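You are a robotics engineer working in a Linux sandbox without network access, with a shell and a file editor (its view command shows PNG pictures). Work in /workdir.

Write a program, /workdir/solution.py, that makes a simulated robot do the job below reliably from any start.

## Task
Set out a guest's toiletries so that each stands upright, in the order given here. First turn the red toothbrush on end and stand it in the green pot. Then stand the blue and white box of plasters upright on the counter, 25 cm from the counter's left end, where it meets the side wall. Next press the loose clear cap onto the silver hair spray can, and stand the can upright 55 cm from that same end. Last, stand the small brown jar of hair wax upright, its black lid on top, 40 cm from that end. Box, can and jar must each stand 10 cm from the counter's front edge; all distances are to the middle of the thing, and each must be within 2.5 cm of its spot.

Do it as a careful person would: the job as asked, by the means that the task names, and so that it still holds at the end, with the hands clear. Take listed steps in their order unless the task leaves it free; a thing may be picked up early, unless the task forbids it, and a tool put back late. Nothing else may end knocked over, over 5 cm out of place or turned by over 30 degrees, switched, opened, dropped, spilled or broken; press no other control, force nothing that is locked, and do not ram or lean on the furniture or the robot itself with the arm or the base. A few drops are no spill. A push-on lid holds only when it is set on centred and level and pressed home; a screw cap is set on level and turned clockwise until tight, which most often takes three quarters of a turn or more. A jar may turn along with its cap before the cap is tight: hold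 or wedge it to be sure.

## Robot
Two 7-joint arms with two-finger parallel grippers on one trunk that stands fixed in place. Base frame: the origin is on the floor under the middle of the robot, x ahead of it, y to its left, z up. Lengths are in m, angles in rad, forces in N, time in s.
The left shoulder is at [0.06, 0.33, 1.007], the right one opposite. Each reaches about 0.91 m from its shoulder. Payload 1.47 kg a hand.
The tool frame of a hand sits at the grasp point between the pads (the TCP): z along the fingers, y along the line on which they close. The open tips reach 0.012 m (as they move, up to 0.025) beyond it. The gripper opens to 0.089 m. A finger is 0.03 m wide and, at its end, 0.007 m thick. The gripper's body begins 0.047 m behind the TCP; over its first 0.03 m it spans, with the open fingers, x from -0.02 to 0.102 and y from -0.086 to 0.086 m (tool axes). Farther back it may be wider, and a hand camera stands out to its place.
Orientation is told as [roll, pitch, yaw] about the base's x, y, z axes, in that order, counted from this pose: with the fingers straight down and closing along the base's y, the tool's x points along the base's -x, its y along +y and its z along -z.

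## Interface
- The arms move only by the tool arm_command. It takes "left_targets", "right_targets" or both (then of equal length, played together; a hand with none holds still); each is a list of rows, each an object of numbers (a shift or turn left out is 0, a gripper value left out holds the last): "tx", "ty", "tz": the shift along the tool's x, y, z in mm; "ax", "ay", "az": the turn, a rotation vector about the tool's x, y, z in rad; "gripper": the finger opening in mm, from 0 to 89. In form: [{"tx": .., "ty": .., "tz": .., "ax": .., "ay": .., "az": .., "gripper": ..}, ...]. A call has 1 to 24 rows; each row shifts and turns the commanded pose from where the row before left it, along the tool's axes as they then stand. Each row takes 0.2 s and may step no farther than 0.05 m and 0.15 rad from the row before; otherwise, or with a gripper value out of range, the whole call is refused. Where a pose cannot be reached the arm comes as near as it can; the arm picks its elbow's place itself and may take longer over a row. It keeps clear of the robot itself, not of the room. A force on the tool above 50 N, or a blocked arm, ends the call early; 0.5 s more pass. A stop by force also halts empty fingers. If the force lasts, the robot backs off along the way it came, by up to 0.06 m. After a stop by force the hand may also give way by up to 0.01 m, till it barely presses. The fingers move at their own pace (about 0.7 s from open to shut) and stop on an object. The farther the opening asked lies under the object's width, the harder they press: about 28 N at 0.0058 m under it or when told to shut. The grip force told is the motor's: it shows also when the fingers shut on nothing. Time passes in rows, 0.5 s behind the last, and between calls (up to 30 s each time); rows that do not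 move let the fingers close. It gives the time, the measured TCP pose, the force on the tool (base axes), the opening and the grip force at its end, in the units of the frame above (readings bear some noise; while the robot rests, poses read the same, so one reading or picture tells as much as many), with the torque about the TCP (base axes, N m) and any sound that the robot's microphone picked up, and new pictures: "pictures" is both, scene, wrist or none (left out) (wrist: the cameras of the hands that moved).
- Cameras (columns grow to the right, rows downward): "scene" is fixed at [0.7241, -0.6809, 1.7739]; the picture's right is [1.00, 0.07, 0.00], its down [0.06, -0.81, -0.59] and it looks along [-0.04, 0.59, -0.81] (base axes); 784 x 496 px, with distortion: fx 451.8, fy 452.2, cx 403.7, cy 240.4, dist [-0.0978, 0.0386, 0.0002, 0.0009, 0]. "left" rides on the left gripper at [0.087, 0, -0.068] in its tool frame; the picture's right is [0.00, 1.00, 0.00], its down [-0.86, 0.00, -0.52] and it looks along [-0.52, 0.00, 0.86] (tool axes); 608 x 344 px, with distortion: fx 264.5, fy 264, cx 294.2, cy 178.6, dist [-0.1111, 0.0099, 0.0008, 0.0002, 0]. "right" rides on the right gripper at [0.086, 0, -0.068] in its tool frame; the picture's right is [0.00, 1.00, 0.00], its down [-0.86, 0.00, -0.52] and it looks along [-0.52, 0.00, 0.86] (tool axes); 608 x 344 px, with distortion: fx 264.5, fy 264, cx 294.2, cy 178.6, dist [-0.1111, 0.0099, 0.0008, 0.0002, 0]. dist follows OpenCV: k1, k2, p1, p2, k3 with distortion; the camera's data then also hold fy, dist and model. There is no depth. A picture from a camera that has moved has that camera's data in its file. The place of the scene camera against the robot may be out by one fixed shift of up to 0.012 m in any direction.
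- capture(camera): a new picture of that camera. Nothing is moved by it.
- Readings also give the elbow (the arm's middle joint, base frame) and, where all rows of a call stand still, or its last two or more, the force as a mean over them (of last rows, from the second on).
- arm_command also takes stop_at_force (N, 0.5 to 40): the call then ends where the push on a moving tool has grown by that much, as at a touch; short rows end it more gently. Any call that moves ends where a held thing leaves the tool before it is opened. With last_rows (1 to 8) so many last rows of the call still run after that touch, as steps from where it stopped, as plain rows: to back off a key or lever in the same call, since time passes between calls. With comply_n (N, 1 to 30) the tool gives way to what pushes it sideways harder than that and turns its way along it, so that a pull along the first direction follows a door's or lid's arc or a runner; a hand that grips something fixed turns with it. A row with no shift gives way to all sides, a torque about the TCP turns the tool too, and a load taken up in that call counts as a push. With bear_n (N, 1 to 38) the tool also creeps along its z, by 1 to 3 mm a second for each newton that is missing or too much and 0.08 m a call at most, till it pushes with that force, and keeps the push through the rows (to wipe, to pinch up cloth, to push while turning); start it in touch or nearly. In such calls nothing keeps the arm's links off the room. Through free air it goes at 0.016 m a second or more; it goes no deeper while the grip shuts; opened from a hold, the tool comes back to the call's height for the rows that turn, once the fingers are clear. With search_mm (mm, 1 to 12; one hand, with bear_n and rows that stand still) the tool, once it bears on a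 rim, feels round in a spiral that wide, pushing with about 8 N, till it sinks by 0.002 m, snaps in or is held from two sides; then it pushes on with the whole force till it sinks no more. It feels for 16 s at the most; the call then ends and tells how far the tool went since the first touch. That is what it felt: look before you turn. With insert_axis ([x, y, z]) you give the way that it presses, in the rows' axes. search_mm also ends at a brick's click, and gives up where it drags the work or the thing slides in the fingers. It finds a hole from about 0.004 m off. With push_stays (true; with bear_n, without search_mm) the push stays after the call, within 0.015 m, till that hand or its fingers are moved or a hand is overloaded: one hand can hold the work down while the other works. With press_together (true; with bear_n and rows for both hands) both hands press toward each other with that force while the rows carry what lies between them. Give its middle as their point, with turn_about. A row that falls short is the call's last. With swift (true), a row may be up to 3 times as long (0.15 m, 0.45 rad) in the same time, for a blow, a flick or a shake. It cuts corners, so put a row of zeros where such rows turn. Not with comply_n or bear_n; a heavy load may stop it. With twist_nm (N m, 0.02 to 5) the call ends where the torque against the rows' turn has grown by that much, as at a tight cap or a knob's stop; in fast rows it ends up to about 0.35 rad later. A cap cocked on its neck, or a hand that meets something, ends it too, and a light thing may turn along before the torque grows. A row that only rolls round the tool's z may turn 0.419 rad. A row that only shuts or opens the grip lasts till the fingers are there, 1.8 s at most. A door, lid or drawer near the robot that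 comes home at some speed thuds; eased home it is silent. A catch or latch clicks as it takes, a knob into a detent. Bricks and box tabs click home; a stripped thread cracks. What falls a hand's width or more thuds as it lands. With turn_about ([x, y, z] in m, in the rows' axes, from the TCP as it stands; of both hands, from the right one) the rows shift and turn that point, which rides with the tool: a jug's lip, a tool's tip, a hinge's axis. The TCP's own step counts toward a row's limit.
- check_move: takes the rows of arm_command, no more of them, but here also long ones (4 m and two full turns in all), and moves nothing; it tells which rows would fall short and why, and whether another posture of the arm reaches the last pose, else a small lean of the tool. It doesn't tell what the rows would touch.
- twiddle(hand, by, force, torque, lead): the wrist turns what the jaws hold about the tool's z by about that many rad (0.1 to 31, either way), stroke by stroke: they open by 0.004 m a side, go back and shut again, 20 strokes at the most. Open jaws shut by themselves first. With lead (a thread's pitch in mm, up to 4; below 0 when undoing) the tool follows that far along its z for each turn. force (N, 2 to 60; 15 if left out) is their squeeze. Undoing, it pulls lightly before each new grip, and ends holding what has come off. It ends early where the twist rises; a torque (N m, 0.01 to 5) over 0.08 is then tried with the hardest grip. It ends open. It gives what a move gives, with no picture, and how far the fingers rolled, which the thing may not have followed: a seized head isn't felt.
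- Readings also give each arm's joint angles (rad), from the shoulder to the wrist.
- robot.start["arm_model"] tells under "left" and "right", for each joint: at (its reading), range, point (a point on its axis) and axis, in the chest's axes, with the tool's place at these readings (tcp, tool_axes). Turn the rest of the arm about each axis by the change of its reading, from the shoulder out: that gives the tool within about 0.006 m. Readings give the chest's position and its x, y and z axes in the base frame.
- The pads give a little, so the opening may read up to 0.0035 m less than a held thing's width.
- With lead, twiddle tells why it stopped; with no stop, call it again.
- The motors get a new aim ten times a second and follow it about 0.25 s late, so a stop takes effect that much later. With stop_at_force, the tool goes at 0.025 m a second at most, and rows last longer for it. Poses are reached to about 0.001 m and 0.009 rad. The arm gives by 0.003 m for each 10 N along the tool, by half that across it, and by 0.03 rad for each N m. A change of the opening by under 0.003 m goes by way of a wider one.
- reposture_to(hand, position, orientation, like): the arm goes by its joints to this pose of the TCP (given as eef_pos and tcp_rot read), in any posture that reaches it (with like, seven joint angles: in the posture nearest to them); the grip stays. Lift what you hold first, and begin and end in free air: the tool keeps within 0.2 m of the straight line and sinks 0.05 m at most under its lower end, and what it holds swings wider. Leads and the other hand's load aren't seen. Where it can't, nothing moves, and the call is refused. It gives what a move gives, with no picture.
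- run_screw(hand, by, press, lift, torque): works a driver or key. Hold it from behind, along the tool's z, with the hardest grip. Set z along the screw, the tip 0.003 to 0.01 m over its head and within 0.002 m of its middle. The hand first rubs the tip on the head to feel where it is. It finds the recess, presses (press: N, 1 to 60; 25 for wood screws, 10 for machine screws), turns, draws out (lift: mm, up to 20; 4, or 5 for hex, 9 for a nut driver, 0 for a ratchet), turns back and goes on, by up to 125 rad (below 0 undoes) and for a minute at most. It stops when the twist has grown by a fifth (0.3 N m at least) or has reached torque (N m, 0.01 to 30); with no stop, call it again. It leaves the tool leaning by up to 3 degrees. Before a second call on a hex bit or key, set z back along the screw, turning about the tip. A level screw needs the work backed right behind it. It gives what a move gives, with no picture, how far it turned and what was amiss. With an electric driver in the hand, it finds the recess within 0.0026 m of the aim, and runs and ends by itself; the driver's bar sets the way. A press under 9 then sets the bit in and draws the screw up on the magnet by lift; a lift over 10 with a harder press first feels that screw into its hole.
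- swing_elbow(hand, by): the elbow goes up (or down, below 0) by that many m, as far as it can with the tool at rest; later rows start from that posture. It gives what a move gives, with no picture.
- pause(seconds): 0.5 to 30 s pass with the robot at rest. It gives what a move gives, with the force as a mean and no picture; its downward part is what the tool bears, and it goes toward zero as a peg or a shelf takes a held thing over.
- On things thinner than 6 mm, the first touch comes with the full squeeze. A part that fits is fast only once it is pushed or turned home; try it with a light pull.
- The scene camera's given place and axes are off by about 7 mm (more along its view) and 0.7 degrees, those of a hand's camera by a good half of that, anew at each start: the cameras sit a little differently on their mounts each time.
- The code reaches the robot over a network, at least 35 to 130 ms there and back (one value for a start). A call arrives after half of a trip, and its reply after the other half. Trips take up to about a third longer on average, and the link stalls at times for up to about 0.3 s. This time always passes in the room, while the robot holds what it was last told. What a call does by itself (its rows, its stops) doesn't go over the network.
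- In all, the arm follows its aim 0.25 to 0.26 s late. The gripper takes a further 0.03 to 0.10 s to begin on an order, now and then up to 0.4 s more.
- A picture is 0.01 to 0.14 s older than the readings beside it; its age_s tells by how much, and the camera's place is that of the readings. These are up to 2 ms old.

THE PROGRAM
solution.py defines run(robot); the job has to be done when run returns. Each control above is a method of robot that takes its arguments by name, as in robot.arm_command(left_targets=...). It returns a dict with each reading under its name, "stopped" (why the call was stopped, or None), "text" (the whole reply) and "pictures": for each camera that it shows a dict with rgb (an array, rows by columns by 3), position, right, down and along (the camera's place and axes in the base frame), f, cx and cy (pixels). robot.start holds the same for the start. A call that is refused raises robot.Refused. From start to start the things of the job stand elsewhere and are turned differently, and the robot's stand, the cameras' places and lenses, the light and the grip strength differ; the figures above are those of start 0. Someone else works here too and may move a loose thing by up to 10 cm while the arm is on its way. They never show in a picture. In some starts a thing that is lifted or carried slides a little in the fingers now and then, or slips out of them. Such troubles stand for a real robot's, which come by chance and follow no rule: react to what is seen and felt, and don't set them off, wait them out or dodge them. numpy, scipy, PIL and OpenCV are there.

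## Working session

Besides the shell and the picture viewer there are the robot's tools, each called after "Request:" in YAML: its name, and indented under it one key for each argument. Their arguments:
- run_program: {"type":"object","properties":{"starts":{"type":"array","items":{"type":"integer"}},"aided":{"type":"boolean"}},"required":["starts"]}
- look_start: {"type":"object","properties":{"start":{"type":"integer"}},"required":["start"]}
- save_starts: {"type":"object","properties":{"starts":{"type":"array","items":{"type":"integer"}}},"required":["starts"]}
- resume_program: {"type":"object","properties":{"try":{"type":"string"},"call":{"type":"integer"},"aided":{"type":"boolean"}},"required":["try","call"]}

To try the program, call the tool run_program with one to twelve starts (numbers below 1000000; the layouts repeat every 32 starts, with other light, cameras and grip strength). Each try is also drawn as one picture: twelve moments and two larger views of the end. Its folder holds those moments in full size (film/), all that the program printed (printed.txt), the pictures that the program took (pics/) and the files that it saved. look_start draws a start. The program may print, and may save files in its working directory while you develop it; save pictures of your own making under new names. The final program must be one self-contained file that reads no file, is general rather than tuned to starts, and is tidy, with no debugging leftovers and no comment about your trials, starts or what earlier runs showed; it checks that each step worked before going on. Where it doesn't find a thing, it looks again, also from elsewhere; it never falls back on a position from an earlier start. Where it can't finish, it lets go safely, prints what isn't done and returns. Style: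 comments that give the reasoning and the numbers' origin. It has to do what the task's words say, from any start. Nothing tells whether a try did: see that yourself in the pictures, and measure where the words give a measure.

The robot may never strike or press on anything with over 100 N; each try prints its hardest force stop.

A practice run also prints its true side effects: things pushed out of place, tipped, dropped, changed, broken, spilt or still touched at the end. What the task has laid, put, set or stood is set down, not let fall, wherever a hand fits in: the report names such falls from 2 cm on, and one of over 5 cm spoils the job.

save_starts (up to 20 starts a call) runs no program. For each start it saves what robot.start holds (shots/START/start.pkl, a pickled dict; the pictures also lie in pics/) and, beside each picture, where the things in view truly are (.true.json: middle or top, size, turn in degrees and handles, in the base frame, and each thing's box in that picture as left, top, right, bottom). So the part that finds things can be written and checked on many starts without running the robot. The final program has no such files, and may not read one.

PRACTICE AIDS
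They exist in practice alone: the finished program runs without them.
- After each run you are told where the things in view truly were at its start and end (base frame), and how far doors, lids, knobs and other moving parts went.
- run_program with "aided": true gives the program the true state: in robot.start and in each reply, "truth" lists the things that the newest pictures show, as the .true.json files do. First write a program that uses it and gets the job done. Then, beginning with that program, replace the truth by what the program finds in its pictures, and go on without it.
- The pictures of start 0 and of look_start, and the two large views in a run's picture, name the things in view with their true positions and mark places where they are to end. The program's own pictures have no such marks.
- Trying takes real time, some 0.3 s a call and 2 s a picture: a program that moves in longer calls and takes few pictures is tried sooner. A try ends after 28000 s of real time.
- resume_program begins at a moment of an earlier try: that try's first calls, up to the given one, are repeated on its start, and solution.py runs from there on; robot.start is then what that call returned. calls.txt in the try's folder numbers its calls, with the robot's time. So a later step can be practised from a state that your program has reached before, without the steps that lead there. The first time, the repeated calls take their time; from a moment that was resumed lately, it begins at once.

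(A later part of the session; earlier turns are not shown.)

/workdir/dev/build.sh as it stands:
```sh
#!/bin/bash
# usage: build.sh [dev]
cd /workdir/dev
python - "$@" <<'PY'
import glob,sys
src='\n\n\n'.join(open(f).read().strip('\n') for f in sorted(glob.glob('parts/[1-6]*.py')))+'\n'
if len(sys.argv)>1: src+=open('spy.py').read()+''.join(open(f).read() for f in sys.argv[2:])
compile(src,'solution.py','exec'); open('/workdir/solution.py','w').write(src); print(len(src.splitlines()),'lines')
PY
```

Request:
run_program:
  starts: [104,110,178,166,3019,3020,3005,3081]
  aided: true

```text
start 104: the program ran to its end; ended at 104 s after 47 calls; force stops 0; side effects: none; picture: runs/072_start104/film.png
truly, at the start (base frame, m): toothbrush middle [0.448, -0.154, 0.824], turned 24.0 degrees; toothbrush pot top [0.543, -0.419, 0.822], turned 127.0 degrees; box of plasters middle [0.542, 0.31, 0.868], turned -40.0 degrees; short counter top [0.765, 0.17, 0.816], turned -90.0 degrees; hair spray can middle [0.41, 0.073, 0.91], turned 25.0 degrees; hair wax tin middle [0.58, 0.08, 0.85], turned -90.0 degrees; spray button middle [0.41, 0.073, 1.013], slid to -0.0 (shut 0.0, open 0.003); wax tin lid middle [0.58, 0.08, 0.88], turned -90.0 degrees; hair spray cap middle [0.58, 0.18, 0.846], turned -90.0 degrees
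truly, at the end (base frame, m): toothbrush middle [0.544, -0.445, 0.917], turned -91.0 degrees; toothbrush pot top [0.543, -0.419, 0.822], turned 127.0 degrees; box of plasters middle [0.542, 0.31, 0.868], turned -40.0 degrees; short counter top [0.765, 0.17, 0.816], turned -90.0 degrees; hair spray can middle [0.41, 0.073, 0.91], turned 25.0 degrees; hair wax tin middle [0.58, 0.08, 0.85], turned -90.0 degrees; spray button middle [0.41, 0.073, 1.013], slid to -0.0 (shut 0.0, open 0.003); toothbrush pot middle [0.543, -0.419, 0.866], turned 127.0 degrees; wax tin lid middle [0.58, 0.08, 0.88], turned -90.0 degrees; hair spray cap middle [0.58, 0.18, 0.846], turned -90.0 degrees
truly, parts that move: spray button slides from 0 (shut) to 3 (open) mm: -0 at the start, -0 to -0 on the way, -0 at the end; top towel drawer slides from 0 (shut) to 400 (open) mm: 0 at the start, 0 to 0 on the way, 0 at the end; left cupboard door turns from 0 (shut) to 95 (open) degrees: 0 at the start, 0 to 0 on the way, 0 at the end

start 110: the program ran to its end; ended at 153 s after 67 calls; force stops 0; side effects: none; picture: runs/072_start110/film.png
truly, at the start (base frame, m): toothbrush middle [0.378, -0.376, 0.824], turned -52.0 degrees; toothbrush pot top [0.517, -0.213, 0.822], turned -175.0 degrees; box of plasters middle [0.356, 0.326, 0.868], turned -40.0 degrees; short counter top [0.715, 0.22, 0.816], turned -90.0 degrees; hair spray can middle [0.386, -0.037, 0.91], turned 55.0 degrees; hair wax tin middle [0.53, 0.13, 0.85], turned -90.0 degrees; spray button middle [0.386, -0.037, 1.013], slid to -0.0 (shut 0.0, open 0.003); wax tin lid middle [0.53, 0.13, 0.88], turned -90.0 degrees; hair spray cap middle [0.53, 0.23, 0.846], turned -90.0 degrees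; toothbrush pot middle [0.517, -0.213, 0.866], turned -175.0 degrees
truly, at the end (base frame, m): toothbrush middle [0.504, -0.191, 0.916], turned 119.0 degrees; toothbrush pot top [0.517, -0.213, 0.822], turned -175.0 degrees; box of plasters middle [0.356, 0.326, 0.868], turned -40.0 degrees; short counter top [0.715, 0.22, 0.816], turned -90.0 degrees; hair spray can middle [0.386, -0.037, 0.91], turned 55.0 degrees; hair wax tin middle [0.53, 0.13, 0.85], turned -90.0 degrees; spray button middle [0.386, -0.037, 1.013], slid to -0.0 (shut 0.0, open 0.003); toothbrush pot middle [0.517, -0.213, 0.866], turned -175.0 degrees; wax tin lid middle [0.53, 0.13, 0.88], turned -90.0 degrees; hair spray cap middle [0.53, 0.23, 0.846], turned -90.0 degrees
truly, parts that move: spray button slides from 0 (shut) to 3 (open) mm: -0 at the start, -0 to -0 on the way, -0 at the end; left cupboard door turns from 0 (shut) to 95 (open) degrees: 0 at the start, 0 to 0 on the way, 0 at the end; soap pump slides from 0 (shut) to 15 (open) mm: -0 at the start, -0 to -0 on the way, -0 at the end; spray bottle trigger turns from 0 (shut) to 20 (open) degrees: -0 at the start, -0 to -0 on the way, -0 at the end
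Starting anew, as the brush slipped out of the fingers.
['missing brush']

start 178: the program ran to its end; ended at 103 s after 44 calls; force stops 0; side effects: none; picture: runs/072_start178/film.png
truly, at the start (base frame, m): toothbrush middle [0.573, -0.249, 0.824], turned -148.0 degrees; box of plasters middle [0.551, 0.391, 0.868], turned -40.0 degrees; short counter top [0.815, 0.27, 0.816], turned -90.0 degrees; hair spray can middle [0.452, 0.028, 0.91], turned -80.0 degrees; hair wax tin middle [0.63, 0.18, 0.85], turned -90.0 degrees; spray button middle [0.452, 0.028, 1.013], slid to -0.0 (shut 0.0, open 0.003); wax tin lid middle [0.63, 0.18, 0.88], turned -90.0 degrees
truly, at the end (base frame, m): toothbrush middle [0.61, -0.07, 0.916], turned 93.0 degrees; toothbrush pot top [0.609, -0.096, 0.822], turned -145.0 degrees; box of plasters middle [0.551, 0.391, 0.868], turned -40.0 degrees; short counter top [0.815, 0.27, 0.816], turned -90.0 degrees; hair spray can middle [0.452, 0.028, 0.91], turned -80.0 degrees; hair wax tin middle [0.63, 0.18, 0.85], turned -90.0 degrees; spray button middle [0.452, 0.028, 1.013], slid to -0.0 (shut 0.0, open 0.003); toothbrush pot middle [0.609, -0.096, 0.866], turned -145.0 degrees; wax tin lid middle [0.63, 0.18, 0.88], turned -90.0 degrees; sponge middle [0.78, 0.07, 0.832]; hair spray cap middle [0.63, 0.28, 0.846], turned -90.0 degrees
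truly, parts that move: spray button slides from 0 (shut) to 3 (open) mm: -0 at the start, -0 to -0 on the way, -0 at the end; left cupboard door turns from 0 (shut) to 95 (open) degrees: 0 at the start, 0 to 0 on the way, 0 at the end; soap pump slides from 0 (shut) to 15 (open) mm: -0 at the start, -0 to -0 on the way, -0 at the end

start 166: the program ran to its end; ended at 99 s after 42 calls; force stops 0; side effects: none; picture: runs/072_start166/film.png
truly, at the start (base frame, m): toothbrush middle [0.386, -0.061, 0.824], turned 63.0 degrees; box of plasters middle [0.475, 0.381, 0.868], turned -40.0 degrees; short counter top [0.715, 0.27, 0.816], turned -90.0 degrees; hair spray can middle [0.537, 0.052, 0.91], turned 179.0 degrees; hair wax tin middle [0.53, 0.18, 0.85], turned -90.0 degrees; spray button middle [0.537, 0.052, 1.013], slid to -0.0 (shut 0.0, open 0.003); toothbrush pot middle [0.525, -0.042, 0.866], turned 68.0 degrees; wax tin lid middle [0.53, 0.18, 0.88], turned -90.0 degrees; hair spray cap middle [0.53, 0.28, 0.846], turned -90.0 degrees; sponge middle [0.68, 0.07, 0.832]
truly, at the end (base frame, m): toothbrush middle [0.511, -0.02, 0.917], turned 121.0 degrees; toothbrush pot top [0.525, -0.042, 0.822], turned 68.0 degrees; box of plasters middle [0.475, 0.381, 0.868], turned -40.0 degrees; short counter top [0.715, 0.27, 0.816], turned -90.0 degrees; hair spray can middle [0.537, 0.052, 0.91], turned 179.0 degrees; hair wax tin middle [0.53, 0.18, 0.85], turned -90.0 degrees; spray button middle [0.537, 0.052, 1.013], slid to -0.0 (shut 0.0, open 0.003); toothbrush pot middle [0.525, -0.042, 0.866], turned 68.0 degrees; wax tin lid middle [0.53, 0.18, 0.88], turned -90.0 degrees; sponge middle [0.68, 0.07, 0.832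]; hair spray cap middle [0.53, 0.28, 0.846], turned -90.0 degrees; nail brush middle [0.68, 0.18, 0.833], turned -5.0 degrees
truly, parts that move: spray button slides from 0 (shut) to 3 (open) mm: -0 at the start, -0 to -0 on the way, -0 at the end; top towel drawer slides from 0 (shut) to 400 (open) mm: 0 at the start, 0 to 0 on the way, 0 at the end; left cupboard door turns from 0 (shut) to 95 (open) degrees: 0 at the start, 0 to 0 on the way, 0 at the end; soap pump slides from 0 (shut) to 15 (open) mm: -0 at the start, -0 to -0 on the way, -0 at the end

start 3019: the program ran to its end; ended at 102 s after 44 calls; force stops 0; side effects: none; picture: runs/072_start3019/film.png
truly, at the start (base frame, m): toothbrush middle [0.583, -0.316, 0.824], turned 121.0 degrees; toothbrush pot top [0.54, -0.142, 0.822], turned 129.0 degrees; box of plasters middle [0.481, 0.218, 0.868], turned -40.0 degrees; short counter top [0.765, 0.27, 0.816], turned -90.0 degrees; hair spray can middle [0.49, 0.115, 0.91], turned 143.0 degrees; hair wax tin middle [0.58, 0.18, 0.85], turned -90.0 degrees; spray button middle [0.49, 0.115, 1.013], slid to -0.0 (shut 0.0, open 0.003); wax tin lid middle [0.58, 0.18, 0.88], turned -90.0 degrees; hair spray cap middle [0.58, 0.28, 0.846], turned -90.0 degrees; toothbrush pot middle [0.54, -0.142, 0.866], turned 129.0 degrees
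truly, at the end (base frame, m): toothbrush middle [0.533, -0.117, 0.916], turned 106.0 degrees; toothbrush pot top [0.54, -0.142, 0.822], turned 129.0 degrees; box of plasters middle [0.481, 0.218, 0.868], turned -40.0 degrees; short counter top [0.765, 0.27, 0.816], turned -90.0 degrees; hair spray can middle [0.49, 0.115, 0.91], turned 143.0 degrees; hair wax tin middle [0.58, 0.18, 0.85], turned -90.0 degrees; spray button middle [0.49, 0.115, 1.013], slid to -0.0 (shut 0.0, open 0.003); toothbrush pot middle [0.54, -0.142, 0.866], turned 129.0 degrees; wax tin lid middle [0.58, 0.18, 0.88], turned -90.0 degrees; hair spray cap middle [0.58, 0.28, 0.846], turned -90.0 degrees
truly, parts that move: spray button slides from 0 (shut) to 3 (open) mm: -0 at the start, -0 to -0 on the way, -0 at the end; drain stopper slides from 0 (shut) to 11 (open) mm: -0 at the start, -0 to -0 on the way, -0 at the end; left cupboard door turns from 0 (shut) to 95 (open) degrees: 0 at the start, 0 to 0 on the way, 0 at the end; soap pump slides from 0 (shut) to 15 (open) mm: -0 at the start, -0 to -0 on the way, -0 at the end

start 3020: the program ran to its end; ended at 111 s after 48 calls; force stops 0; side effects: none; picture: runs/072_start3020/film.png
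truly, at the start (base frame, m): toothbrush middle [0.498, -0.113, 0.824], turned 94.0 degrees; toothbrush pot top [0.636, -0.237, 0.822], turned -62.0 degrees; box of plasters middle [0.651, 0.391, 0.868], turned -40.0 degrees; short counter top [0.815, 0.27, 0.816], turned -90.0 degrees; hair spray can middle [0.54, 0.025, 0.91], turned 93.0 degrees; hair wax tin middle [0.63, 0.18, 0.85], turned -90.0 degrees; spray button middle [0.54, 0.025, 1.013], slid to -0.0 (shut 0.0, open 0.003); wax tin lid middle [0.63, 0.18, 0.88], turned -90.0 degrees; toothbrush pot middle [0.636, -0.237, 0.866], turned -62.0 degrees; hair spray cap middle [0.63, 0.28, 0.846], turned -90.0 degrees
truly, at the end (base frame, m): toothbrush middle [0.65, -0.215, 0.917], turned 62.0 degrees; toothbrush pot top [0.636, -0.237, 0.822], turned -62.0 degrees; box of plasters middle [0.651, 0.391, 0.868], turned -40.0 degrees; short counter top [0.815, 0.27, 0.816], turned -90.0 degrees; hair spray can middle [0.54, 0.025, 0.91], turned 93.0 degrees; hair wax tin middle [0.63, 0.18, 0.85], turned -90.0 degrees; toothbrush pot middle [0.636, -0.237, 0.866], turned -62.0 degrees; spray button middle [0.54, 0.025, 1.013], slid to -0.0 (shut 0.0, open 0.003); wax tin lid middle [0.63, 0.18, 0.88], turned -90.0 degrees; hair spray cap middle [0.63, 0.28, 0.846], turned -90.0 degrees
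truly, parts that move: spray button slides from 0 (shut) to 3 (open) mm: -0 at the start, -0 to -0 on the way, -0 at the end; left cupboard door turns from 0 (shut) to 95 (open) degrees: 0 at the start, 0 to 0 on the way, 0 at the end; top towel drawer slides from 0 (shut) to 400 (open) mm: 0 at the start, 0 to 0 on the way, 0 at the end; soap pump slides from 0 (shut) to 15 (open) mm: -0 at the start, -0 to -0 on the way, -0 at the end

start 3005: the program ran to its end; ended at 141 s after 66 calls; force stops 0; side effects: none; picture: runs/072_start3005/film.png
truly, at the start (base frame, m): toothbrush middle [0.497, -0.31, 0.824], turned 165.0 degrees; toothbrush pot top [0.597, -0.094, 0.822], turned 39.0 degrees; box of plasters middle [0.559, 0.492, 0.868], turned -40.0 degrees; short counter top [0.765, 0.22, 0.816], turned -90.0 degrees; hair spray can middle [0.565, 0.056, 0.91], turned 154.0 degrees; hair wax tin middle [0.58, 0.13, 0.85], turned -90.0 degrees; spray button middle [0.565, 0.056, 1.013], slid to -0.0 (shut 0.0, open 0.003); toothbrush pot middle [0.597, -0.094, 0.866], turned 39.0 degrees; wax tin lid middle [0.58, 0.13, 0.88], turned -90.0 degrees; hair spray cap middle [0.58, 0.23, 0.846], turned -90.0 degrees
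truly, at the end (base frame, m): toothbrush middle [0.595, -0.068, 0.916], turned 92.0 degrees; toothbrush pot top [0.597, -0.094, 0.822], turned 39.0 degrees; box of plasters middle [0.559, 0.492, 0.868], turned -40.0 degrees; short counter top [0.765, 0.22, 0.816], turned -90.0 degrees; hair spray can middle [0.565, 0.056, 0.91], turned 154.0 degrees; hair wax tin middle [0.58, 0.13, 0.85], turned -90.0 degrees; spray button middle [0.565, 0.056, 1.013], slid to -0.0 (shut 0.0, open 0.003); toothbrush pot middle [0.597, -0.094, 0.866], turned 39.0 degrees; wax tin lid middle [0.58, 0.13, 0.88], turned -90.0 degrees; sponge middle [0.73, 0.02, 0.832]; hair spray cap middle [0.58, 0.23, 0.846], turned -90.0 degrees; nail brush middle [0.73, 0.13, 0.833], turned -5.0 degrees
truly, parts that move: spray button slides from 0 (shut) to 3 (open) mm: -0 at the start, -0 to -0 on the way, -0 at the end; left cupboard door turns from 0 (shut) to 95 (open) degrees: 0 at the start, 0 to 0 on the way, 0 at the end; soap pump slides from 0 (shut) to 15 (open) mm: -0 at the start, -0 to -0 on the way, -0 at the end; top towel drawer slides from 0 (shut) to 400 (open) mm: 0 at the start, 0 to 0 on the way, 0 at the end
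Starting anew, as the brush slipped out of the fingers.
['missing brush']

start 3081: the program ran to its end; ended at 110 s after 47 calls; force stops 0; side effects: none; picture: runs/072_start3081/film.png
truly, at the start (base frame, m): toothbrush middle [0.498, -0.327, 0.824], turned -74.0 degrees; toothbrush pot top [0.613, -0.361, 0.822], turned -141.0 degrees; box of plasters middle [0.482, 0.391, 0.868], turned -40.0 degrees; short counter top [0.815, 0.17, 0.816], turned -90.0 degrees; hair spray can middle [0.606, -0.11, 0.91], turned -179.0 degrees; hair wax tin middle [0.63, 0.08, 0.85], turned -90.0 degrees; spray button middle [0.606, -0.11, 1.013], slid to -0.0 (shut 0.0, open 0.003); wax tin lid middle [0.63, 0.08, 0.88], turned -90.0 degrees; hair spray cap middle [0.63, 0.18, 0.846], turned -90.0 degrees
truly, at the end (base frame, m): toothbrush middle [0.626, -0.383, 0.916], turned -52.0 degrees; toothbrush pot top [0.613, -0.361, 0.822], turned -141.0 degrees; box of plasters middle [0.482, 0.391, 0.868], turned -40.0 degrees; short counter top [0.815, 0.17, 0.816], turned -90.0 degrees; hair spray can middle [0.606, -0.11, 0.91], turned -179.0 degrees; hair wax tin middle [0.63, 0.08, 0.85], turned -90.0 degrees; spray button middle [0.606, -0.11, 1.013], slid to -0.0 (shut 0.0, open 0.003); toothbrush pot middle [0.613, -0.361, 0.866], turned -141.0 degrees; wax tin lid middle [0.63, 0.08, 0.88], turned -90.0 degrees
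truly, parts that move: spray button slides from 0 (shut) to 3 (open) mm: -0 at the start, -0 to -0 on the way, -0 at the end; left cupboard door turns from 0 (shut) to 95 (open) degrees: 0 at the start, 0 to 0 on the way, 0 at the end; soap pump slides from 0 (shut) to 15 (open) mm: -0 at the start, -0 to -0 on the way, -0 at the end
```

```bash
cd /workdir/dev; ./build.sh; for R in $(ls ../runs | tail -8); do echo == $R; grep "TROUBLE\|inhand\|  leg.*None\|stop:\|END brush\|!! toothbrush" ../runs/$R/log.txt | cut -c1-200; done
```

```text
1979 lines
== 072_start104
[ 34   80.1]     inhand brush shift [2.5, -0.0, 0.0] turn 0.000 | old err [0.1, -2.1, 0.5] tilt 83 yaw -91.0 | new err [0.1, -2.4, 3.0] tilt 83 yaw -91.0
[ 47  103.8] END brush [543.5, -446.0, 917.0] up [0.01, -0.0, 1.0] x [-0.0, 1.0, 0.0] err [-0.5, -1.0, -0.0] tilt 82 yaw -91.0
== 072_start110
[ 25   71.1] !! TROUBLE the brush slipped out of the fingers
[ 26   71.1]    leg [0.4, -0.4, 0.88, -0.91, 0.0, 0.0] 0.0348 brush [0.381, -0.379, 0.824] 11 pot [0.517, -0.213, 0.866] None
[ 55  128.2]     inhand brush shift [-3.3, -0.0, 0.0] turn 0.000 | old err [-1.7, 0.7, 0.8] tilt 83 yaw 120.0 | new err [-1.5, 0.4, -2.4] tilt 83 yaw 120.0
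[ 67  152.6] END brush [503.0, -189.2, 915.8] up [-0.08, 0.14, 0.99] x [0.0, 0.99, -0.14] err [-1.0, 1.8, -0.2] tilt 81 yaw 119.0
== 072_start166
[ 31   77.6]     inhand brush shift [-8.0, -0.0, 0.0] turn 0.000 | old err [-0.7, 1.5, 2.2] tilt 83 yaw 121.0 | new err [-0.2, 0.6, -5.8] tilt 83 yaw 121.0
[ 42   98.8] END brush [510.1, -18.2, 916.0] up [-0.07, 0.13, 0.99] x [0.0, 0.99, -0.13] err [-0.9, 1.8, -1.0] tilt 82 yaw 121.0
== 072_start178
[ 32   80.4]     inhand brush shift [1.5, -0.0, 0.0] turn 0.000 | old err [-0.1, 1.6, -2.5] tilt 83 yaw 95.0 | new err [-0.1, 1.4, -4.0] tilt 83 yaw 95.0
[ 44  103.2] END brush [611.5, -71.4, 914.8] up [-0.02, 0.21, 0.98] x [0.0, 0.98, -0.21] err [1.5, -1.4, -1.2] tilt 77 yaw 93.0
== 072_start3005
[ 25   69.0]   !! stop: stopped in row 6 (right hand): the held thing left the tool; the commanded pose is now the measured one
[ 27   71.0] !! TROUBLE the brush slipped out of the fingers
[ 28   71.0]    leg [0.47, -0.3, 0.88, -0.27, -0.0, 0.0] 0.0347 brush [0.492, -0.308, 0.824] 11 pot [0.597, -0.094, 0.866] None
[ 54  118.1]     inhand brush shift [-6.5, -0.0, -0.0] turn 0.000 | old err [-0.9, 0.4, -7.5] tilt 84 yaw 94.0 | new err [-1.1, 1.2, -1.1] tilt 84 yaw 94.0
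[ 66  140.9] END brush [595.5, -68.2, 915.6] up [0.0, 0.17, 0.99] x [0.0, 0.99, -0.17] err [0.5, -0.2, -0.4] tilt 81 yaw 92.0
== 072_start3019
[ 32   78.5]     inhand brush shift [-7.0, 0.0, -0.0] turn 0.000 | old err [-0.5, 1.3, -5.8] tilt 84 yaw 111.0 | new err [-0.7, 2.1, 1.2] tilt 84 yaw 111.0
[ 44  101.5] END brush [532.3, -117.9, 915.8] up [-0.04, 0.16, 0.99] x [0.0, 0.99, -0.16] err [-0.7, -0.9, -0.2] tilt 80 yaw 106.0
== 072_start3020
[ 35   86.0]     inhand brush shift [4.5, -0.0, 0.0] turn 0.000 | old err [1.2, 1.0, 0.9] tilt 83 yaw 61.0 | new err [0.9, 0.6, -3.6] tilt 83 yaw 61.0
[ 48  111.2] END brush [652.0, -217.5, 916.9] up [-0.02, 0.05, 1.0] x [0.0, 1.0, -0.05] err [2.0, -2.5, -0.1] tilt 82 yaw 62.0
== 072_start3081
[ 34   84.5]     inhand brush shift [1.5, -0.0, 0.0] turn 0.000 | old err [0.5, -1.6, 1.0] tilt 83 yaw -54.0 | new err [0.4, -1.4, -0.5] tilt 83 yaw -54.0
[ 47  110.3] END brush [627.1, -385.5, 915.5] up [0.11, -0.14, 0.98] x [-0.0, 0.99, 0.14] err [1.1, -2.5, -0.5] tilt 81 yaw -52.0
```

```bash
cd /workdir/dev; ./build.sh; cp ../solution.py final_v7.py; awk 'length>120' ../solution.py | head; python -m pyflakes ../solution.py; wc -l ../solution.py; ls parts
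```

```text
1979 lines
1979 ../solution.py
10_geometry.py
20_arm.py
30_plan.py
40_view.py
41_shapes.py
50_world.py
60_job.py
python3.13: No module named pyflakes
```

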